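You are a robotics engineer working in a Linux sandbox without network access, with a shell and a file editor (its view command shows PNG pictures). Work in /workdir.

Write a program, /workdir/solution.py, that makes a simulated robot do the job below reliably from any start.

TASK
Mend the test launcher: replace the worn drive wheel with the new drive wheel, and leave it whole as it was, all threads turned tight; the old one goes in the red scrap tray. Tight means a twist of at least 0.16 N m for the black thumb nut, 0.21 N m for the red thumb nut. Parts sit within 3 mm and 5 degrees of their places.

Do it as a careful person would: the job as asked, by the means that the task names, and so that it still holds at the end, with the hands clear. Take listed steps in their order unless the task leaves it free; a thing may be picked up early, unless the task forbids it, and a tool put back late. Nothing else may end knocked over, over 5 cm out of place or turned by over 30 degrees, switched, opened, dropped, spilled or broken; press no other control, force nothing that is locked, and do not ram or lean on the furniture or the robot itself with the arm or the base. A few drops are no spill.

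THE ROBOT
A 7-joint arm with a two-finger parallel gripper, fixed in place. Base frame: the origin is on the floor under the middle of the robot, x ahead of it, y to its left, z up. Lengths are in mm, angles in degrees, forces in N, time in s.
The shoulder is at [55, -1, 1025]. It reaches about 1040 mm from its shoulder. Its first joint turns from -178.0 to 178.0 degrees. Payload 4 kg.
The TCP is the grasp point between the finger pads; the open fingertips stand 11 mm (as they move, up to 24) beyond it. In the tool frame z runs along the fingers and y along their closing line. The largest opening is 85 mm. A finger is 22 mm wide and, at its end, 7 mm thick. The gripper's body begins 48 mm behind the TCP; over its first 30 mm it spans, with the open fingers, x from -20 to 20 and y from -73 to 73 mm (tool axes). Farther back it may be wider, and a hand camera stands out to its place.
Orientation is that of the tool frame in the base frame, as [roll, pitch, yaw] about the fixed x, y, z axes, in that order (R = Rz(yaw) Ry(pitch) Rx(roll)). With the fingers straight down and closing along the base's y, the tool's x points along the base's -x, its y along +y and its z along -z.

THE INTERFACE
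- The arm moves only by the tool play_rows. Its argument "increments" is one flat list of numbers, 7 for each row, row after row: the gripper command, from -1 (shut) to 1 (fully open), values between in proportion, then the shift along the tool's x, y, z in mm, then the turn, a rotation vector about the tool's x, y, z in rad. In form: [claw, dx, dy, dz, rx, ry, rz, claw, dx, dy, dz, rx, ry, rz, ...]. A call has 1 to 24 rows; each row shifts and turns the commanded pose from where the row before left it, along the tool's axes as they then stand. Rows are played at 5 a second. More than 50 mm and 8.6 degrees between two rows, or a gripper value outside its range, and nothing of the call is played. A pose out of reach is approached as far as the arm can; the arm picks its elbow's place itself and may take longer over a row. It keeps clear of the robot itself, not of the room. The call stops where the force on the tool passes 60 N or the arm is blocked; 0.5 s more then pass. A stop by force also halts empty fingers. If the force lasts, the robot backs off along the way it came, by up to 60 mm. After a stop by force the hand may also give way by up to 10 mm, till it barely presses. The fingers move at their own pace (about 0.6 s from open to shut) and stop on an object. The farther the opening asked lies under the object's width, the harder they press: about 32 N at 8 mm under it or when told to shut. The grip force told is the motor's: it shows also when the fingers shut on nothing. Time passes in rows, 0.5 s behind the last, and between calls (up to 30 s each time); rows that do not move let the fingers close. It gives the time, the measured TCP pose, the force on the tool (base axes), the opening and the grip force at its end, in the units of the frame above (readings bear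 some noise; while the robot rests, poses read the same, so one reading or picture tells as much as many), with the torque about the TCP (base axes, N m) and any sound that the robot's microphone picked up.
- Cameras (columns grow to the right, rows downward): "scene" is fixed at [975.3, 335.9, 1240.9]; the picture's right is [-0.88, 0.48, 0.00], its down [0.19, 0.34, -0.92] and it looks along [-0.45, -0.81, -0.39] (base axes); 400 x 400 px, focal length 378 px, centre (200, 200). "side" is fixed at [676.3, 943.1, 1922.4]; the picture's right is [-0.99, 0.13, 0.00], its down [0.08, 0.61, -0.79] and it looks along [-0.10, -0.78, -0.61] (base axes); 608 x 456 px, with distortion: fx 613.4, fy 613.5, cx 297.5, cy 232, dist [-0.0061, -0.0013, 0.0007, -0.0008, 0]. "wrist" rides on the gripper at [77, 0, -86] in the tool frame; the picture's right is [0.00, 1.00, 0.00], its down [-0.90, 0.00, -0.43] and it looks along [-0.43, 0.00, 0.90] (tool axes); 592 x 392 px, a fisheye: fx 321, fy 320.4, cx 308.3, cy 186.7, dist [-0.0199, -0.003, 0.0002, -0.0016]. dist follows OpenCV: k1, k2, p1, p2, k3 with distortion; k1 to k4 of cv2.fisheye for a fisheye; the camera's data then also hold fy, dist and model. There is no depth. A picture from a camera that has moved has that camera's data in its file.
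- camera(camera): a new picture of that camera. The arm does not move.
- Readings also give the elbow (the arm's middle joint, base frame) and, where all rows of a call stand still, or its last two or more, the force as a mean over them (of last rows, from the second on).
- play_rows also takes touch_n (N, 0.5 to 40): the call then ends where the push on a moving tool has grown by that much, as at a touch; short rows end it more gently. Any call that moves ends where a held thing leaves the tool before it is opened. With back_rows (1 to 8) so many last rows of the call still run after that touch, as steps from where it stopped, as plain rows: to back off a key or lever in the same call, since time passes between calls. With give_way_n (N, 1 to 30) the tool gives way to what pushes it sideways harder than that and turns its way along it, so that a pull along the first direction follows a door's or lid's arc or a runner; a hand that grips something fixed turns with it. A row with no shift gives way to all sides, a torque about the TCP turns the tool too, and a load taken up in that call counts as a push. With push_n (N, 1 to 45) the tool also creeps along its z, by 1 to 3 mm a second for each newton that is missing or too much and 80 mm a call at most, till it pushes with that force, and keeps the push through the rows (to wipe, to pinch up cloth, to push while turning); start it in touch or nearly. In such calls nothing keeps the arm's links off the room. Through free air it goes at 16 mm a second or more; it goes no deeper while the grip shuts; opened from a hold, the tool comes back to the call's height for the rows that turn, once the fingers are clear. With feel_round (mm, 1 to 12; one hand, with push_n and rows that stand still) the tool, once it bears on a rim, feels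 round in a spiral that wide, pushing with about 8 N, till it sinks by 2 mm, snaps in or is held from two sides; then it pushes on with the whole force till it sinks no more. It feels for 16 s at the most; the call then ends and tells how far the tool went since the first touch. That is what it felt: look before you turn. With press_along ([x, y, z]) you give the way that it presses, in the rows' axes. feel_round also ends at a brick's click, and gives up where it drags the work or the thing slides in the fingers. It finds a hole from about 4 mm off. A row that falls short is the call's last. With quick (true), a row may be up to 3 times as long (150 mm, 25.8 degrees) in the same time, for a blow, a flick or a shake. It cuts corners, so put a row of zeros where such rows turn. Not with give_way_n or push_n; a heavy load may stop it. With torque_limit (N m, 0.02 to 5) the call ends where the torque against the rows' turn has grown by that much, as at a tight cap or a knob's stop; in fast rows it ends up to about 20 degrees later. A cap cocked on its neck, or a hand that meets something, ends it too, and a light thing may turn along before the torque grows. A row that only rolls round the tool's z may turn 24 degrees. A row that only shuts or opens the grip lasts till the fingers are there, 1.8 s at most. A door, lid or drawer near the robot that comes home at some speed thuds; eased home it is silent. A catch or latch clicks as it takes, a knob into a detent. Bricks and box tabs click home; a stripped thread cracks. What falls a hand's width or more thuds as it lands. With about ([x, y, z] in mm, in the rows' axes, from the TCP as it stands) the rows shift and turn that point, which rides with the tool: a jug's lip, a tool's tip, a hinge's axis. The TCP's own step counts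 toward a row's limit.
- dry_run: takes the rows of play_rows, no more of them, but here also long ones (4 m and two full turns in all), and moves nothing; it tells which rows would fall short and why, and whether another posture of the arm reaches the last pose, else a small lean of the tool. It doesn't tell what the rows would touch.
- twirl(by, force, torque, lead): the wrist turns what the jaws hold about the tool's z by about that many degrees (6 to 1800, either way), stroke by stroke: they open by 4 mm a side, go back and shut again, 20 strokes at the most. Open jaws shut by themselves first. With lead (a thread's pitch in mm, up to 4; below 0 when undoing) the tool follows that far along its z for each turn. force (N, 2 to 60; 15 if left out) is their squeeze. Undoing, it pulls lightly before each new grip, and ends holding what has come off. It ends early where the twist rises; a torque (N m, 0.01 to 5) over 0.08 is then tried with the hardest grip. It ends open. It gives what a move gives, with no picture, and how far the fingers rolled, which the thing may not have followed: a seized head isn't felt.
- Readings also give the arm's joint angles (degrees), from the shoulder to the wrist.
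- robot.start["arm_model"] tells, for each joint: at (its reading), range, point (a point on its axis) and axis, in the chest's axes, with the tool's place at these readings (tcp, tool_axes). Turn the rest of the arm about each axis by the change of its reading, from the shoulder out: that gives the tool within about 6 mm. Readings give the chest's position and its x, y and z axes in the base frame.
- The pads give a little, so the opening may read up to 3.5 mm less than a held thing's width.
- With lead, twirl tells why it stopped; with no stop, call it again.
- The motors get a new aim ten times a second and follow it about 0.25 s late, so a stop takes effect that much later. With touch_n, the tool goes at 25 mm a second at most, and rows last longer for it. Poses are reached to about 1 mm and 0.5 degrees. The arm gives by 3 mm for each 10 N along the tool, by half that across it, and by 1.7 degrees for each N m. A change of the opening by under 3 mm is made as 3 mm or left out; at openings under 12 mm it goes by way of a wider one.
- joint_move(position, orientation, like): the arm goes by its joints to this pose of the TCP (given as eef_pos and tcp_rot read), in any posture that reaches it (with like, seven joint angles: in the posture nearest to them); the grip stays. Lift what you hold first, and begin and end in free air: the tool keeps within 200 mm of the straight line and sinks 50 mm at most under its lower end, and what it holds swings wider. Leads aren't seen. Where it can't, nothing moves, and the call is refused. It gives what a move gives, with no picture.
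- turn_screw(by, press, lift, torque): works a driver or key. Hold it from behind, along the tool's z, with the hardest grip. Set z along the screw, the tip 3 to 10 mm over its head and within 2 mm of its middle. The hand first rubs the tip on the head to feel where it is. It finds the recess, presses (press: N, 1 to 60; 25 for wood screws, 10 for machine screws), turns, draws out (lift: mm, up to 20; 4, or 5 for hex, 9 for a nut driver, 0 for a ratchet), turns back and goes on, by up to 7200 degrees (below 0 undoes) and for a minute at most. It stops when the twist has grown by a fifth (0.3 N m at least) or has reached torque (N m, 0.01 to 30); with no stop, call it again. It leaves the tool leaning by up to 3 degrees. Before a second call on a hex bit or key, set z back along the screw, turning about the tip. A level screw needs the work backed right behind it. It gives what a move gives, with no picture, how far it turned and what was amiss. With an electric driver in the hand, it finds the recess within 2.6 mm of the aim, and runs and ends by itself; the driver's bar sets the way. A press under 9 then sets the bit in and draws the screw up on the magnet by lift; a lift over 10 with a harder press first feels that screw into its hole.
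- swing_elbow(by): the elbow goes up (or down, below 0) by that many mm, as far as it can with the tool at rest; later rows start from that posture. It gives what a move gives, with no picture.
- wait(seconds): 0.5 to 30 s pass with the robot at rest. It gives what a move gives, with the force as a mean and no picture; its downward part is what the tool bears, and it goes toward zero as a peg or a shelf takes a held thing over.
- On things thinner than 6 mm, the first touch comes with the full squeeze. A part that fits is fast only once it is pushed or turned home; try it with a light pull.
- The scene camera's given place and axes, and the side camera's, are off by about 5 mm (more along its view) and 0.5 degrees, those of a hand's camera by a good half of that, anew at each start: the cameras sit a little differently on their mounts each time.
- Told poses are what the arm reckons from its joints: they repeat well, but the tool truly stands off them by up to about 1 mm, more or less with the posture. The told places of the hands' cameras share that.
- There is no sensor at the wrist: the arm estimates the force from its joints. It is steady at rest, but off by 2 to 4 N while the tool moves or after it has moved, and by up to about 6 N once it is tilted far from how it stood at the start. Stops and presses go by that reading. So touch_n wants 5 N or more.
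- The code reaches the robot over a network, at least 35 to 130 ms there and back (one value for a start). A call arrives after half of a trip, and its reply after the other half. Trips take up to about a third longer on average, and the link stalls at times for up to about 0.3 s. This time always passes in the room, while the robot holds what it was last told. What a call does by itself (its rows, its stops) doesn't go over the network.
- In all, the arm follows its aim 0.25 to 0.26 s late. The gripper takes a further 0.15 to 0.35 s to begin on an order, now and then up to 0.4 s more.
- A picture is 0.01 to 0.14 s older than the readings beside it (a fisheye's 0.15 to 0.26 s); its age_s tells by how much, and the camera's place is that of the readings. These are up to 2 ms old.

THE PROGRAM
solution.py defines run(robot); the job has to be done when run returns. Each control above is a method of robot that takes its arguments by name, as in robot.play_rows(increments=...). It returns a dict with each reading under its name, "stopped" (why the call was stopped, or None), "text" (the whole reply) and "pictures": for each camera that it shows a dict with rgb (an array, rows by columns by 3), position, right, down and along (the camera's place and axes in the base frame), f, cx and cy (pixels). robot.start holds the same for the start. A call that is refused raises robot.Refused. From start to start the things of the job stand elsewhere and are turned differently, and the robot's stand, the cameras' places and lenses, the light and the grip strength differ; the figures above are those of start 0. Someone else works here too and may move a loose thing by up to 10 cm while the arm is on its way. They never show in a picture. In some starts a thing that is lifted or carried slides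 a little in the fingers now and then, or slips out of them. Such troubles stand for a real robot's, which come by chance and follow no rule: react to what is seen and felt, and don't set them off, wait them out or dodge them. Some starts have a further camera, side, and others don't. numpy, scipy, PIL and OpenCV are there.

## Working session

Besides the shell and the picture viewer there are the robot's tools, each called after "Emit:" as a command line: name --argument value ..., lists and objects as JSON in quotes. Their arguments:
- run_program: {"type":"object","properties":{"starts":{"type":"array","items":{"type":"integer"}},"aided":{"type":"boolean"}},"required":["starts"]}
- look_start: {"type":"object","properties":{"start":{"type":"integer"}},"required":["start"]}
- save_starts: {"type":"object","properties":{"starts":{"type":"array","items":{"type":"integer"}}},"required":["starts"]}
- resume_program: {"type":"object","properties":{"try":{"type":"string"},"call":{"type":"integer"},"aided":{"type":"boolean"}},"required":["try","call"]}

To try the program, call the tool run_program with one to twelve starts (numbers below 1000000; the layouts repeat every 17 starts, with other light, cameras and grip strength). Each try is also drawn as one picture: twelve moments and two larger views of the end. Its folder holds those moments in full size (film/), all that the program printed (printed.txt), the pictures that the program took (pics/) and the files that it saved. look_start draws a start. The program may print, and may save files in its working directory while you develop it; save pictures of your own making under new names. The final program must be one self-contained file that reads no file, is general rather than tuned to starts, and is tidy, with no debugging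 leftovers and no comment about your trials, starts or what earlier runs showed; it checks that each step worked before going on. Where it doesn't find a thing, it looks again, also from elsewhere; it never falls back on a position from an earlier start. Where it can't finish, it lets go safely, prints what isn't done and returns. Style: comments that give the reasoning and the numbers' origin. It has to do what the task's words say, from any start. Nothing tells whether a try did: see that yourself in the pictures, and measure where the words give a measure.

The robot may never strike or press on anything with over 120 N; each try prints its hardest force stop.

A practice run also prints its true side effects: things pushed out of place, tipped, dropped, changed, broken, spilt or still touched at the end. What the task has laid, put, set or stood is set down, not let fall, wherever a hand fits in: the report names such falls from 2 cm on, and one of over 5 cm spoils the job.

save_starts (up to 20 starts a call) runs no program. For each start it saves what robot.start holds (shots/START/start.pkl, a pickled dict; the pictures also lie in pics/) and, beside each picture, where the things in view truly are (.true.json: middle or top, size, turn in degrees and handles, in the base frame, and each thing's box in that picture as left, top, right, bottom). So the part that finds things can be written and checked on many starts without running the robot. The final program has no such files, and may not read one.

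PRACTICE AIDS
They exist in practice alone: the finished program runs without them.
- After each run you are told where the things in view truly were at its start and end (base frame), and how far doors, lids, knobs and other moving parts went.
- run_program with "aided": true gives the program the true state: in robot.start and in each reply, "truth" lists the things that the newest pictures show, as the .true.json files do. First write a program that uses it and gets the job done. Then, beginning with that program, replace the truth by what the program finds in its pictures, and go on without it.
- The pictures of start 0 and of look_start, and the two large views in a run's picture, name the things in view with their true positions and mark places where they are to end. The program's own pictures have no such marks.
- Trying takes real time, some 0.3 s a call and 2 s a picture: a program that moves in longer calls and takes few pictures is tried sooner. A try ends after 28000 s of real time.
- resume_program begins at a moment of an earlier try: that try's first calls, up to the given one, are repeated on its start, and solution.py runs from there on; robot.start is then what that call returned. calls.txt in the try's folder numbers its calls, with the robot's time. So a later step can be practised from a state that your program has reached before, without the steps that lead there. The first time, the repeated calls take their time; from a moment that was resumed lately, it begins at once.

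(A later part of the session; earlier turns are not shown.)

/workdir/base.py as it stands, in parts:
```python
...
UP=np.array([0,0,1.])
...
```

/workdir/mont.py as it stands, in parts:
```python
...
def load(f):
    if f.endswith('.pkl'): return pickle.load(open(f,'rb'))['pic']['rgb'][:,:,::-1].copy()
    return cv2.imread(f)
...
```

```bash
cd /workdir
cat > cam.py <<'E'
import cv2, numpy as np
from scipy.spatial.transform import Rotation
class View:
    def __init__(self, picture, mount=np.zeros(6)):
        self.picture = picture
        self.rgb = np.asarray(picture["rgb"])
        told = np.array([picture[k] for k in ("right", "down", "along")], float).T
        self.origin = np.array(picture["position"], float) + told @ mount[:3]
        self.axes = told @ Rotation.from_rotvec(mount[3:]).as_matrix()
        self.focal = np.array([picture["f"], picture.get("fy", picture["f"])], float)
        self.middle = np.array([picture["cx"], picture["cy"]], float)
        self.fisheye = picture.get("model") == "fisheye"
        self.dist = np.array(picture.get("dist", np.zeros(4)), float)
    def project(self, points):
        q = (np.asarray(points, float) - self.origin) @ self.axes
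        off = np.hypot(q[..., 0], q[..., 1]) + 1e-9
        if self.fisheye:
            t = np.arctan2(off, q[..., 2]); k=self.dist
            r = t*(1+t*t*(k[0]+t*t*(k[1]+t*t*(k[2]+t*t*k[3]))))
        else:
            t = off/np.maximum(q[...,2],1e-6); k=self.dist
            r = t*(1+t*t*(k[0]+t*t*k[1]))
        return self.middle + self.focal * q[..., :2] * (r / off)[..., None]
E
cat > data.py <<'E'
import pickle,glob,numpy as np
U=np.array([1,1,0])/2**.5; V=np.array([1,-1,0])/2**.5; UP=np.array([0,0,1.])
def rdir(i): return glob.glob(f'/workdir/runs/00[89]_start{i}')[0]
def shot(i,n): return pickle.load(open(f'{rdir(i)}/{n}.pkl','rb'))
def start(i): return pickle.load(open(f'/workdir/shots/{i}/start.pkl','rb'))
def things(i):
    import json
    T=[]
    for f in glob.glob(f'/workdir/shots/{i}/pics/*.true.json'): T+=json.load(open(f))['things']
    c=np.array([t for t in T if t['name']=='wheel guard'][0]['centre']); c[2]=0
    # the launcher stands on a 50 mm lattice in its own axes
    c=U*round(c@U/50)*50+V*round((c@V+10)/50)*50-V*10
    w=np.array([t for t in T if t['name']=='drive wheel' and t['centre'][2]<780][0]['centre'])
    tray=[t for t in T if t['name']=='red scrap tray'][0]
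    return c,w,np.array(tray['top']),tray['yaw']
E
cat > cs.py <<'E'
from cam import *; from data import *
import collections
S=collections.defaultdict(list)
for i in range(17):
    c,w,t,ty=things(i)
    if i<3: print(c)
    L=lambda x,y,z:c+U*x+V*y+UP*z
    def add(k,v,P):
        for p in P:
            x,y=np.round(v.project(p)).astype(int)
            if 2<x<v.rgb.shape[1]-3 and 2<y<v.rgb.shape[0]-3:
                m=v.rgb[y-1:y+2,x-1:x+2].mean((0,1)).astype(np.float32)/255
                h=cv2.cvtColor(m[None,None],cv2.COLOR_RGB2HSV)[0,0]; h[0]=(h[0]+60)%360-60
                S[k].append(h)
    ring=lambda p,r:[p+r*(U*np.cos(a)+V*np.sin(a)) for a in np.arange(4)*np.pi/2]
    v=View(shot(i,'s0')['pic'])
    add('red far',v,ring(L(100,0,871),10)+ring(L(-100,0,871),10))
    add('yellow',v,[L(x,y,856) for x in (-60,60) for y in (-10,10)])
    add('deck',v,[L(x,y,795) for x in (-90,90) for y in (-42,42)])
    add('green',v,[L(x,y,740) for x,y in ((0,-150),(-50,-150),(300,90),(-400,50),(-80,-120))])
    add('handle',v,[L(0,0,872)])
    v=View(shot(i,'s1')['pic']); add('tray',v,ring(t,20))
    v=View(shot(i,'s2' if (w-c)@U<-100 else 's0')['pic']); add('orange',v,ring(w+UP*11,24)); add('hub',v,ring(w+UP*11,11))
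    for k in range(3):
        v=View(shot(i,f'c0{k}')['pic']); add('red near',v,ring(L(-100,0,871),10)); add('yellow near',v,[L(-65,0,856)])
    v=View(shot(i,'c01')['pic']); add('brown',v,[L(-41,24,825),L(-41,29,815)]); add('orange2',v,[L(41,24,825)])
    v=View(start(i)['pictures']['scene']); add('scene red',v,[L(100,0,866),L(-100,0,866)]); add('scene yellow',v,[L(60,0,856)])
np.set_printoptions(precision=2,suppress=True)
for k,h in S.items():
    h=np.array(h); print(f'{k:12s}',len(h),*[n+str(np.percentile(h[:,j],[0,8,50,92,100])) for j,n in enumerate('HSV')])
E
python3 cs.py
```

```text
[ 593.9696962  -381.83766184    0.        ]
[ 523.25901808 -381.83766184    0.        ]
[ 487.90367902 -487.90367902    0.        ]
red far      136 H[-3.19  0.55  3.21 11.94 34.81] S[0.16 0.63 0.68 0.74 0.79] V[0.35 0.41 0.59 0.73 0.83]
yellow       68 H[42.86 44.03 45.91 47.81 48.94] S[0.69 0.71 0.76 0.8  0.82] V[0.38 0.49 0.63 0.78 0.84]
deck         68 H[194.   199.97 207.28 211.7  212.86] S[0.07 0.17 0.27 0.36 0.4 ] V[0.21 0.24 0.33 0.45 0.53]
green        85 H[103.01 123.6  142.15 160.63 166.07] S[0.17 0.19 0.22 0.26 0.29] V[0.24 0.28 0.39 0.54 0.6 ]
handle       17 H[ 42.22  68.08 201.92 214.47 223.9 ] S[0.01 0.05 0.08 0.18 0.23] V[0.14 0.15 0.18 0.25 0.26]
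tray         68 H[2.48 3.22 5.64 7.95 8.44] S[0.52 0.54 0.59 0.63 0.65] V[0.37 0.39 0.5  0.65 0.69]
orange       68 H[ 18.64  21.34  22.81  26.7  173.68] S[0.11 0.46 0.8  0.85 0.87] V[0.12 0.43 0.64 0.77 0.84]
hub          68 H[-30.    16.43 191.83 212.97 244.5 ] S[0.   0.04 0.09 0.19 0.29] V[0.12 0.34 0.51 0.77 0.88]
red near     204 H[-3.79 -0.86  2.11  5.17 40.8 ] S[0.18 0.45 0.66 0.74 0.77] V[0.25 0.32 0.44 0.64 0.83]
yellow near  51 H[41.03 42.69 44.47 47.02 48.22] S[0.56 0.58 0.69 0.76 0.79] V[0.42 0.54 0.68 0.83 0.93]
brown        34 H[ 16.52  20.62  23.21  31.84 264.71] S[0.05 0.17 0.34 0.42 0.47] V[0.09 0.12 0.15 0.17 0.19]
orange2      17 H[19.5  20.19 21.21 22.04 22.17] S[0.57 0.72 0.78 0.82 0.85] V[0.22 0.29 0.34 0.44 0.55]
scene red    34 H[  1.69   2.02   7.83  45.19 137.42] S[0.04 0.39 0.74 0.84 0.87] V[0.29 0.38 0.5  0.62 0.82]
scene yellow 17 H[ 7.77 25.02 45.96 48.48 49.26] S[0.49 0.62 0.75 0.78 0.78] V[0.47 0.58 0.62 0.76 0.87]
```

```bash
cd /workdir; cat > t1.py <<'E'
from cam import *; from data import *
import itertools
def plan(v,c,z,hu,hv,step):
    a,b=np.meshgrid(np.arange(hu,-hu,-step),np.arange(hv,-hv,-step))
    P=c*[1,1,0]+a[...,None]*U+b[...,None]*V+UP*z
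    px=v.project(P).astype(np.float32)
    im=cv2.remap(v.rgb,px[...,0],px[...,1],cv2.INTER_CUBIC)[:,:,::-1].copy()
    for k in range(-200,201,10):
        x=int((hu-k)/step); y=int((hv-k)/step)
        cv2.line(im,(x,int(hv/step)-3),(x,int(hv/step)+3),(255,255,0),1); cv2.line(im,(int(hu/step)-3,y),(int(hu/step)+3,y),(255,255,0),1)
    return im
P=lambda n:pickle.load(open(f'runs/006_start1/{n}.pkl','rb'))
c,w,t,ty=things(1)
a=plan(View(P('open1')['pic']),c,795,150,75,0.375)
b=plan(View(shot(1,'top')['pic']),c,872,50,25,0.125)
d=plan(View(pickle.load(open('runs/003_start1/wheel.pkl','rb'))['pic']),w,762,35,35,0.175)
e=plan(View(shot(1,'s1')['pic']),t,770,80,80,0.4)
f=plan(View(P('red1_parked')['pic']),np.array([431,-573,0]),755,20,20,0.1)
g=plan(View(P('guard_parked')['pic']),np.array([450,-308,0])+U*100,748,30,30,0.15)
top=np.vstack([np.hstack([a,b]),np.hstack([d,e,f,g])])
def boxes(w):
    d=np.sqrt(57.5**2-(w/2-5.5)**2)-44; h=w/2
    out=[]
    for s in (1,-1):
        for x,yz in ((11,[(h,11+d),(h+7,11+d),(h+13,-24+d),(h,-27+d)]),(14,[(h+2,-24+d),(h+14,-22+d),(h+32,-36+d),(h+32,-46+d),(h+2,-42+d)]),(20,[(h+1,-30+d),(h+14,-30+d),(20,-77),(6,-77)]),(12,[(h+19,-40+d),(h+32,-36+d),(73,-72),(60,-90),(30,-80)])):
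            out.append(np.array([(k*x,s*y,z) for k in (1,-1) for y,z in yz]))
    out.append(np.array(list(itertools.product((-33,33),(-40,40),(-150,-72)))))
    return out
ims=[]
from scipy.spatial.transform import Rotation as Rot
for n in ('open1','worn_up','guard_up'):
    D=P(n); v=View(D['pic']); im=v.rgb[:,:,::-1].copy(); im=(255*(im/255.)**0.6).astype(np.uint8)
    R=Rot.from_euler('xyz',D['r']['tcp_rot'],degrees=True).as_matrix()
    for B in boxes(D['r']['opening']):
        px=v.project(D['r']['eef_pos']+B@R.T)
        cv2.polylines(im,[cv2.convexHull(px.astype(np.int32))],True,(0,255,0),1)
    ims.append(cv2.resize(im,(533,353)))
bot=np.hstack(ims); bot=np.pad(bot,((0,0),(0,1),(0,0)))
cv2.imwrite('v/m.png',np.vstack([top,bot]))
E
python3 t1.py
```

```text
Traceback (most recent call last):
  File "/workdir/t1.py", line 33, in <module>
    R=Rot.from_euler('xyz',D['r']['tcp_rot'],degrees=True).as_matrix()
                           ~~~~~~^^^^^^^^^^^
KeyError: 'tcp_rot'
```

View /workdir/v/m.png

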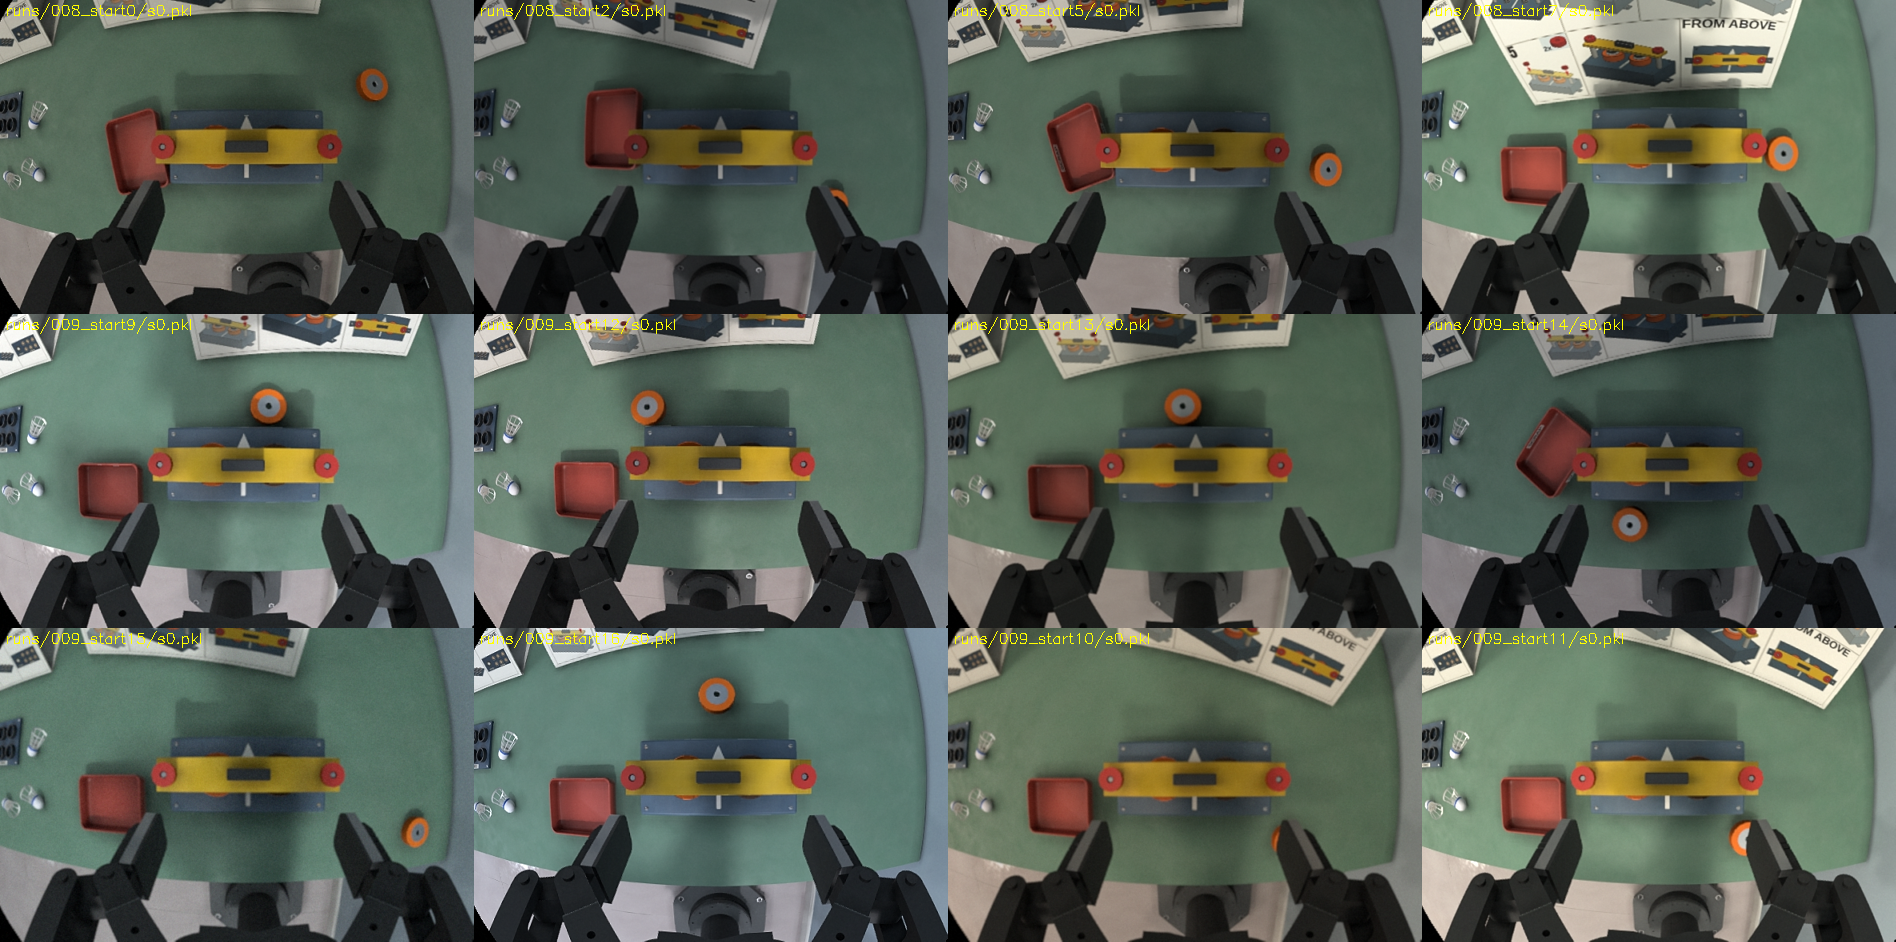

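```bash
cd /workdir && ls && cat base.py && cat cam.py && cat data.py && cat mont.py && cat t1.py && nproc && free -g
```

```text
base.py
cam.py
cs.py
data.py
ls_starts.py
mont.py
pics
runs
shots
solution.py
start0
t1.py
v
import numpy as np, cv2, pickle, time
from scipy.spatial.transform import Rotation as Rot
UP=np.array([0,0,1.])
def rot_of(r): return Rot.from_euler('xyz', r['tcp_rot'], degrees=True).as_matrix()
def pose(yaw, lean=0):
    return Rot.from_euler('xyz',[180,0,yaw],degrees=True).as_matrix() @ Rot.from_euler('y',lean,degrees=True).as_matrix()
def az(p): return np.degrees(np.arctan2(p[1],p[0]-60))
def tr(r,name):
    return [(t['centre'],t['yaw'],t['tilt']) for t in r.get('truth',[]) if t['name']==name]
def extra(r): return {k:v for k,v in r.items() if k not in ('text','time_s','eef_pos','tcp_rot','force','wrist_torque','opening','finger_force','joint angles','elbow','chest position','chest axes','truth','pictures','stopped','mean force',"joints allow a turn about the tool's z of")}
def claw(mm): return float(np.clip(mm/42.5-1,-1,1))
class Arm:
    def __init__(s, robot):
        s.robot=robot; s.r=robot.start; s.claw=claw(s.r['opening']) if s.r['finger_force']<5 else -1.0; s.n=0
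        s.yaw=az(s.p)+s.r['joint angles'][6]; s.sync()
    def sync(s):
        s.aim=s.p; s.aimR=s.R
        y=np.degrees(np.arctan2(s.R[0,1],-s.R[1,1])); ref=az(s.p)+s.r['joint angles'][6]
        s.yaw=ref+(y-ref+180)%360-180
        s.lean=np.degrees(np.arcsin(np.clip(s.R[2,0],-1,1)))
    @property
    def p(s): return np.array(s.r['eef_pos'],float)
    @property
    def R(s): return rot_of(s.r)
    def play(s,rows,**kw):
        for i in range(0,len(rows),24):
            s.r=s.robot.play_rows(increments=[float(x) for r in rows[i:i+24] for x in r],**kw)
            if s.r['stopped']:
                s.sync(); return False
        return True
    def go(s,p,yaw=None,lean=None,w=None,step=40,hold=0,**kw):
        if w is not None: s.claw=claw(w)
        p=np.array(p,float); yaw=s.yaw if yaw is None else yaw; lean=s.lean if lean is None else lean
        n=max(1,int(np.ceil(max(np.linalg.norm(p-s.aim)/step,np.hypot(yaw-s.yaw,lean-s.lean)/7.5))))
        rows=[]; R=s.aimR
        for i in range(1,n+1):
            Ri=pose(s.yaw+(yaw-s.yaw)*i/n,s.lean+(lean-s.lean)*i/n)
            rows.append([s.claw,*(R.T@(p-s.aim)/n),*Rot.from_matrix(R.T@Ri).as_rotvec()]); R=Ri
        rows+=[[s.claw,0,0,0,0,0,0]]*hold
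        s.aim=p; s.aimR=R; s.yaw=yaw; s.lean=lean
        ok=s.play(rows,**kw)
        s.show('go %s'%np.round(p,1))
        return ok
    def jaw(s,w):
        s.claw=claw(w); s.play([[s.claw,0,0,0,0,0,0]]); s.show('jaw %s'%w)
    def stroke(s,deg,pitch,wopen,**kw):
        n=int(np.ceil(abs(deg)/23.9)); d=np.radians(deg/n); dz=pitch*deg/360
        ok=s.play([[-1,0,0,0,0,0,0]]+[[-1,0,0,dz/n,0,0,d]]*n,**kw); s.show('  turn')
        if not ok: return ok
        s.claw=claw(wopen)
        ok=s.play([[s.claw,0,0,0,0,0,0]]+[[s.claw,0,0,0,0,0,-d]]*n)
        if ok: s.aim=s.aim-UP*dz
        return ok
    def twirl(s,**kw):
        s.r=s.robot.twirl(**kw); s.sync(); s.claw=claw(s.r['opening']) if s.r['finger_force']<5 else -1.0
        s.show('twirl %s'%extra(s.r)); return s.r['stopped']
    def show(s,tag):
        r=s.r
        print(tag,'| t',r['time_s'],'p',r['eef_pos'],'rot',r['tcp_rot'],'F',r['force'],'Tz',r['wrist_torque'][2],'op',r['opening'],r['finger_force'],'J',[int(j) for j in r['joint angles']],(r['stopped'] or '')[:70],r.get('sound',''))
    def pic(s,name,cam='wrist'):
        r=s.robot.camera(camera=cam)
        p=r['pictures'][cam]
        pickle.dump({'pic':p,'truth':r.get('truth'),'r':{k:v for k,v in r.items() if k!='pictures'}},open(f'{name}.pkl','wb'))
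        return r
import cv2, numpy as np
from scipy.spatial.transform import Rotation
class View:
    def __init__(self, picture, mount=np.zeros(6)):
        self.picture = picture
        self.rgb = np.asarray(picture["rgb"])
        told = np.array([picture[k] for k in ("right", "down", "along")], float).T
        self.origin = np.array(picture["position"], float) + told @ mount[:3]
        self.axes = told @ Rotation.from_rotvec(mount[3:]).as_matrix()
        self.focal = np.array([picture["f"], picture.get("fy", picture["f"])], float)
        self.middle = np.array([picture["cx"], picture["cy"]], float)
        self.fisheye = picture.get("model") == "fisheye"
        self.dist = np.array(picture.get("dist", np.zeros(4)), float)
    def project(self, points):
        q = (np.asarray(points, float) - self.origin) @ self.axes
        off = np.hypot(q[..., 0], q[..., 1]) + 1e-9
        if self.fisheye:
            t = np.arctan2(off, q[..., 2]); k=self.dist
            r = t*(1+t*t*(k[0]+t*t*(k[1]+t*t*(k[2]+t*t*k[3]))))
        else:
            t = off/np.maximum(q[...,2],1e-6); k=self.dist
            r = t*(1+t*t*(k[0]+t*t*k[1]))
        return self.middle + self.focal * q[..., :2] * (r / off)[..., None]
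import pickle,glob,numpy as np
U=np.array([1,1,0])/2**.5; V=np.array([1,-1,0])/2**.5; UP=np.array([0,0,1.])
def rdir(i): return glob.glob(f'/workdir/runs/00[89]_start{i}')[0]
def shot(i,n): return pickle.load(open(f'{rdir(i)}/{n}.pkl','rb'))
def start(i): return pickle.load(open(f'/workdir/shots/{i}/start.pkl','rb'))
def things(i):
    import json
    T=[]
    for f in glob.glob(f'/workdir/shots/{i}/pics/*.true.json'): T+=json.load(open(f))['things']
    c=np.array([t for t in T if t['name']=='wheel guard'][0]['centre']); c[2]=0
    # the launcher stands on a 50 mm lattice in its own axes
    c=U*round(c@U/50)*50+V*round((c@V+10)/50)*50-V*10
    w=np.array([t for t in T if t['name']=='drive wheel' and t['centre'][2]<780][0]['centre'])
    tray=[t for t in T if t['name']=='red scrap tray'][0]
    return c,w,np.array(tray['top']),tray['yaw']
import sys,pickle,cv2,numpy as np
def load(f):
    if f.endswith('.pkl'): return pickle.load(open(f,'rb'))['pic']['rgb'][:,:,::-1].copy()
    return cv2.imread(f)
def mont(fs,out,cols=2,scale=1.5,crop=None):
    ims=[]
    for f in fs:
        im=load(f)
        if crop: im=im[crop[1]:crop[3],crop[0]:crop[2]]
        im=cv2.resize(im,None,fx=scale,fy=scale,interpolation=cv2.INTER_CUBIC)
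        cv2.putText(im,'/'.join(f.split('/')[-3:])[-40:],(5,15),0,0.5,(0,255,255),1); ims.append(im)
    H=max(i.shape[0] for i in ims); W=max(i.shape[1] for i in ims)
    ims=[np.pad(i,((0,H-i.shape[0]),(0,W-i.shape[1]),(0,0))) for i in ims]
    while len(ims)%cols: ims.append(ims[0]*0)
    cv2.imwrite(out,np.vstack([np.hstack(ims[r:r+cols]) for r in range(0,len(ims),cols)]))
if __name__=='__main__':
    crop=None; a=sys.argv[1:]
    if a[0].startswith('crop='): crop=[int(x) for x in a[0][5:].split(',')]; a=a[1:]
    mont(a[2:],'v/m.png',int(a[0]),float(a[1]),crop)
from cam import *; from data import *
import itertools
def plan(v,c,z,hu,hv,step):
    a,b=np.meshgrid(np.arange(hu,-hu,-step),np.arange(hv,-hv,-step))
    P=c*[1,1,0]+a[...,None]*U+b[...,None]*V+UP*z
    px=v.project(P).astype(np.float32)
    im=cv2.remap(v.rgb,px[...,0],px[...,1],cv2.INTER_CUBIC)[:,:,::-1].copy()
    for k in range(-200,201,10):
        x=int((hu-k)/step); y=int((hv-k)/step)
        cv2.line(im,(x,int(hv/step)-3),(x,int(hv/step)+3),(255,255,0),1); cv2.line(im,(int(hu/step)-3,y),(int(hu/step)+3,y),(255,255,0),1)
    return im
P=lambda n:pickle.load(open(f'runs/006_start1/{n}.pkl','rb'))
c,w,t,ty=things(1)
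a=plan(View(P('open1')['pic']),c,795,150,75,0.375)
b=plan(View(shot(1,'top')['pic']),c,872,50,25,0.125)
d=plan(View(pickle.load(open('runs/003_start1/wheel.pkl','rb'))['pic']),w,762,35,35,0.175)
e=plan(View(shot(1,'s1')['pic']),t,770,80,80,0.4)
f=plan(View(P('red1_parked')['pic']),np.array([431,-573,0]),755,20,20,0.1)
g=plan(View(P('guard_parked')['pic']),np.array([450,-308,0])+U*100,748,30,30,0.15)
top=np.vstack([np.hstack([a,b]),np.hstack([d,e,f,g])])
def boxes(w):
    d=np.sqrt(57.5**2-(w/2-5.5)**2)-44; h=w/2
    out=[]
    for s in (1,-1):
        for x,yz in ((11,[(h,11+d),(h+7,11+d),(h+13,-24+d),(h,-27+d)]),(14,[(h+2,-24+d),(h+14,-22+d),(h+32,-36+d),(h+32,-46+d),(h+2,-42+d)]),(20,[(h+1,-30+d),(h+14,-30+d),(20,-77),(6,-77)]),(12,[(h+19,-40+d),(h+32,-36+d),(73,-72),(60,-90),(30,-80)])):
            out.append(np.array([(k*x,s*y,z) for k in (1,-1) for y,z in yz]))
    out.append(np.array(list(itertools.product((-33,33),(-40,40),(-150,-72)))))
    return out
ims=[]
from scipy.spatial.transform import Rotation as Rot
for n in ('open1','worn_up','guard_up'):
    D=P(n); v=View(D['pic']); im=v.rgb[:,:,::-1].copy(); im=(255*(im/255.)**0.6).astype(np.uint8)
    R=Rot.from_euler('xyz',D['r']['tcp_rot'],degrees=True).as_matrix()
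    for B in boxes(D['r']['opening']):
        px=v.project(D['r']['eef_pos']+B@R.T)
        cv2.polylines(im,[cv2.convexHull(px.astype(np.int32))],True,(0,255,0),1)
    ims.append(cv2.resize(im,(533,353)))
bot=np.hstack(ims); bot=np.pad(bot,((0,0),(0,1),(0,0)))
cv2.imwrite('v/m.png',np.vstack([top,bot]))
2
               total        used        free      shared  buff/cache   available
Mem:               3           0           3           0           0           3
Swap:              0           0           0
```

View /workdir/start0/pics/000_scene.png

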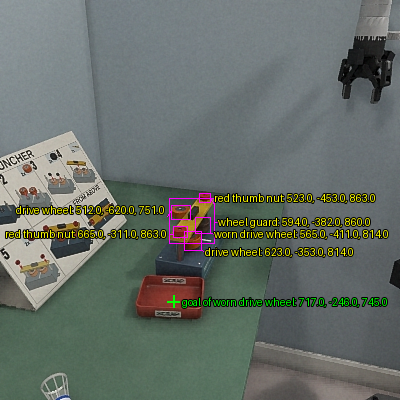

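View /workdir/start0/pics/000_side.png

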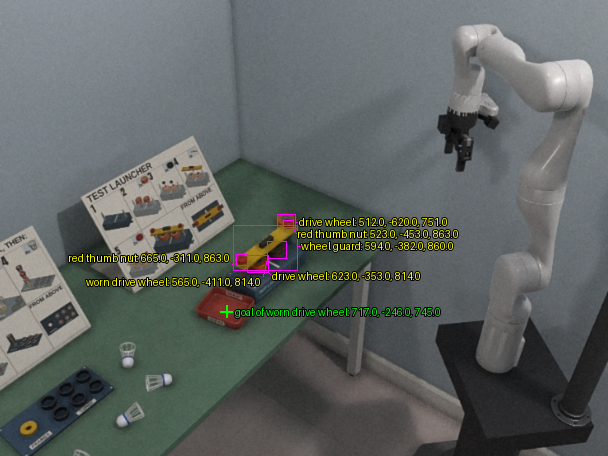

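```bash
cd /workdir && python3 - <<'E'
import re
s=open('t1.py').read()
s=s.replace("""    R=Rot.from_euler('xyz',D['r']['tcp_rot'],degrees=True).as_matrix()
    for B in boxes(D['r']['opening']):
        px=v.project(D['r']['eef_pos']+B@R.T)""","""    C=np.array([[0,1,0],[-0.9,0,-0.43],[-0.43,0,0.9]]).T; C/=np.linalg.norm(C,axis=0)
    R=v.axes@C.T; p=v.origin-R@[77,0,-86]
    for B in boxes({'open1':85,'worn_up':58,'guard_up':14}[n]):
        px=v.project(p+B@R.T)""")
open('t1.py','w').write(s)
E
python3 t1.py; python3 -c "
import pickle
D=pickle.load(open('runs/006_start1/open1.pkl','rb')); print({k:v for k,v in D['pic'].items() if k!='rgb'}); print(D['r'])
import data
s=data.start(0); print({k:v for k,v in s.items() if k not in('pictures','text')}); print({k:{a:b for a,b in v.items() if a!='rgb'} for k,v in s['pictures'].items()})
"
```

```text
{'position': array([ 576.8, -436.2, 1016.7]), 'right': array([-7.100e-01, -7.042e-01, -2.000e-04]), 'down': array([-0.6346,  0.6397,  0.4337]), 'along': array([-0.3053,  0.308 , -0.9011]), 'f': 321.0, 'cx': 308.3, 'cy': 186.7, 'fy': 320.4, 'dist': array([-0.0199, -0.003 ,  0.0002, -0.0016]), 'model': 'fisheye', 'age_s': 0.24}
{'stopped': None, 'text': 'taken', 'taken': '', 'truth': [{'name': 'wheel guard', 'centre': [450.0, -308.0, 752.0], 'size': [228.0, 42.0, 24.0], 'yaw': -135.0, 'tilt': 0, 'foot_top_z': [740.0, 764.0]}, {'name': 'drive wheel', 'centre': [552.0, -353.0, 814.0], 'size': [58.0, 58.0, 22.0], 'yaw': -135.0, 'tilt': 0, 'foot_top_z': [803.0, 825.0]}, {'name': 'drive wheel', 'centre': [353.0, -525.0, 751.0], 'size': [58.0, 58.0, 22.0], 'yaw': 78.0, 'tilt': 0, 'foot_top_z': [740.0, 762.0]}, {'name': 'black thumb nut', 'centre': [552.0, -353.0, 833.0], 'size': [30.0, 30.0, 15.0], 'yaw': -135.0, 'tilt': 0, 'foot_top_z':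 [825.0, 840.0]}, {'name': 'red thumb nut', 'centre': [431.0, -573.0, 747.0], 'size': [30.0, 30.0, 15.0], 'yaw': 83.0, 'tilt': 0, 'foot_top_z': [740.0, 755.0]}, {'name': 'black thumb nut', 'centre': [494.0, -411.0, 833.0], 'size': [30.0, 30.0, 15.0], 'yaw': -135.0, 'tilt': 0, 'foot_top_z': [825.0, 840.0]}, {'name': 'red thumb nut', 'centre': [382.0, -621.0, 747.0], 'size': [30.0, 30.0, 15.0], 'yaw': 112.0, 'tilt': 0, 'foot_top_z': [740.0, 755.0]}, {'name': 'worn drive wheel', 'centre': [494.0, -411.0, 814.0], 'size': [58.0, 58.0, 22.0], 'yaw': -135.0, 'tilt': 0, 'foot_top_z': [803.0, 825.0]}, {'name': 'red scrap tray', 'top': [658.0, -177.0, 743.0], 'size': [120.0, 90.0], 'yaw': -135.0}, {'name': 'leaflet', 'centre': [603.0, -578.0, 873.0], 'size': [420.0, 193.0, 265.0], 'yaw': -126.0, 'tilt': 0, 'foot_top_z': [740.0, 1005.0]}, {'name': 'scrap tray', 'centre': [658.0, -177.0, 755.0], 'size': [130.0, 100.0, 30.0], 'yaw': -135.0, 'tilt': 0, 'foot_top_z': [740.0, 770.0]}]}
{'stopped': None, 'time_s': 0.0, 'eef_pos': [101.2, -362.1, 1106.8], 'tcp_rot': [179.9, 0.0, -180.0], 'force': [0.0, -0.1, -0.4], 'wrist_torque': [0.02, -0.07, 0.02], 'opening': 85.2, 'finger_force': 0.1, 'joint angles': [-83.6, 7.0, 0.1, 87.7, 0.0, 85.3, -96.3], 'elbow': [60.1, -52.1, 1441.9], 'chest position': [-0.2, 0.1, 1024.8], 'chest axes': [[1.0, -0.0002, 0.0], [0.0002, 1.0, 0.0], [0.0, 0.0, 1.0]], 'arm_model': {'at': [-83.63, 7.03, 0.12, 87.72, -0.03, 85.3, -96.27], 'range': [[-175.0, 175.0], [-126.0, 126.0], [-175.0, 175.0], [2.0, 145.0], [-175.0, 175.0], [-117.0, 117.0], [-175.0, 175.0]], 'point': [[60.0, 0.0, -128.4], [54.7, -0.6, 0.0], [51.2, -26.9, 208.8], [60.4, -51.8, 417.6], [89.3, -257.6, 400.3], [101.0, -362.5, 391.5], [101.2, -362.3, 224.1]], 'axis': [[0.0, 0.0, 1.0], [0.9938, 0.111, 0.0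], [-0.0136, 0.1217, -0.9925], [0.994, 0.109, -0.0003], [-0.1086, 0.9906, 0.0829], [0.9941, 0.1089, 0.0003], [-0.0002, -0.001, 1.0]], 'slides': [False, False, False, False, False, False, False], 'tcp': [101.3, -362.2, 82.0], 'tool_axes': [[-1.0, 0.0003, -0.0002], [0.0003, 1.0, 0.001], [0.0002, 0.001, -1.0]]}}
{'scene': {'position': array([ 975.3,  335.9, 1240.9]), 'right': array([-0.8751,  0.484 ,  0.    ]), 'down': array([ 0.1887,  0.3412, -0.9208]), 'along': array([-0.4457, -0.8058, -0.3899]), 'f': 377.7, 'cx': 200.0, 'cy': 200.0, 'age_s': 0.042}, 'wrist': {'position': array([  24.3, -362.5, 1193.7]), 'right': array([-1.2e-03,  1.0e+00,  8.0e-04]), 'down': array([9.029e-01, 7.000e-04, 4.299e-01]), 'along': array([ 0.4299,  0.0013, -0.9029]), 'f': 321.0, 'cx': 308.3, 'cy': 186.7, 'fy': 320.4, 'dist': array([-0.0199, -0.003 ,  0.0002, -0.0016]), 'model': 'fisheye', 'age_s': 0.167}, 'side': {'position': array([ 676.3,  943.1, 1922.4]), 'right': array([-0.9919,  0.1272,  0.    ]), 'down': array([ 0.0778,  0.6069, -0.791 ]), 'along': array([-0.1006, -0.7846, -0.6118]), 'f': 613.4, 'cx': 297.5, 'cy': 232.0, 'fy': 613.5, 'dist': array([-0.0061, -0.0013,  0.0007, -0.0008,  0.    ]), 'model': 'radial', 'age_s': 0.031}}
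```

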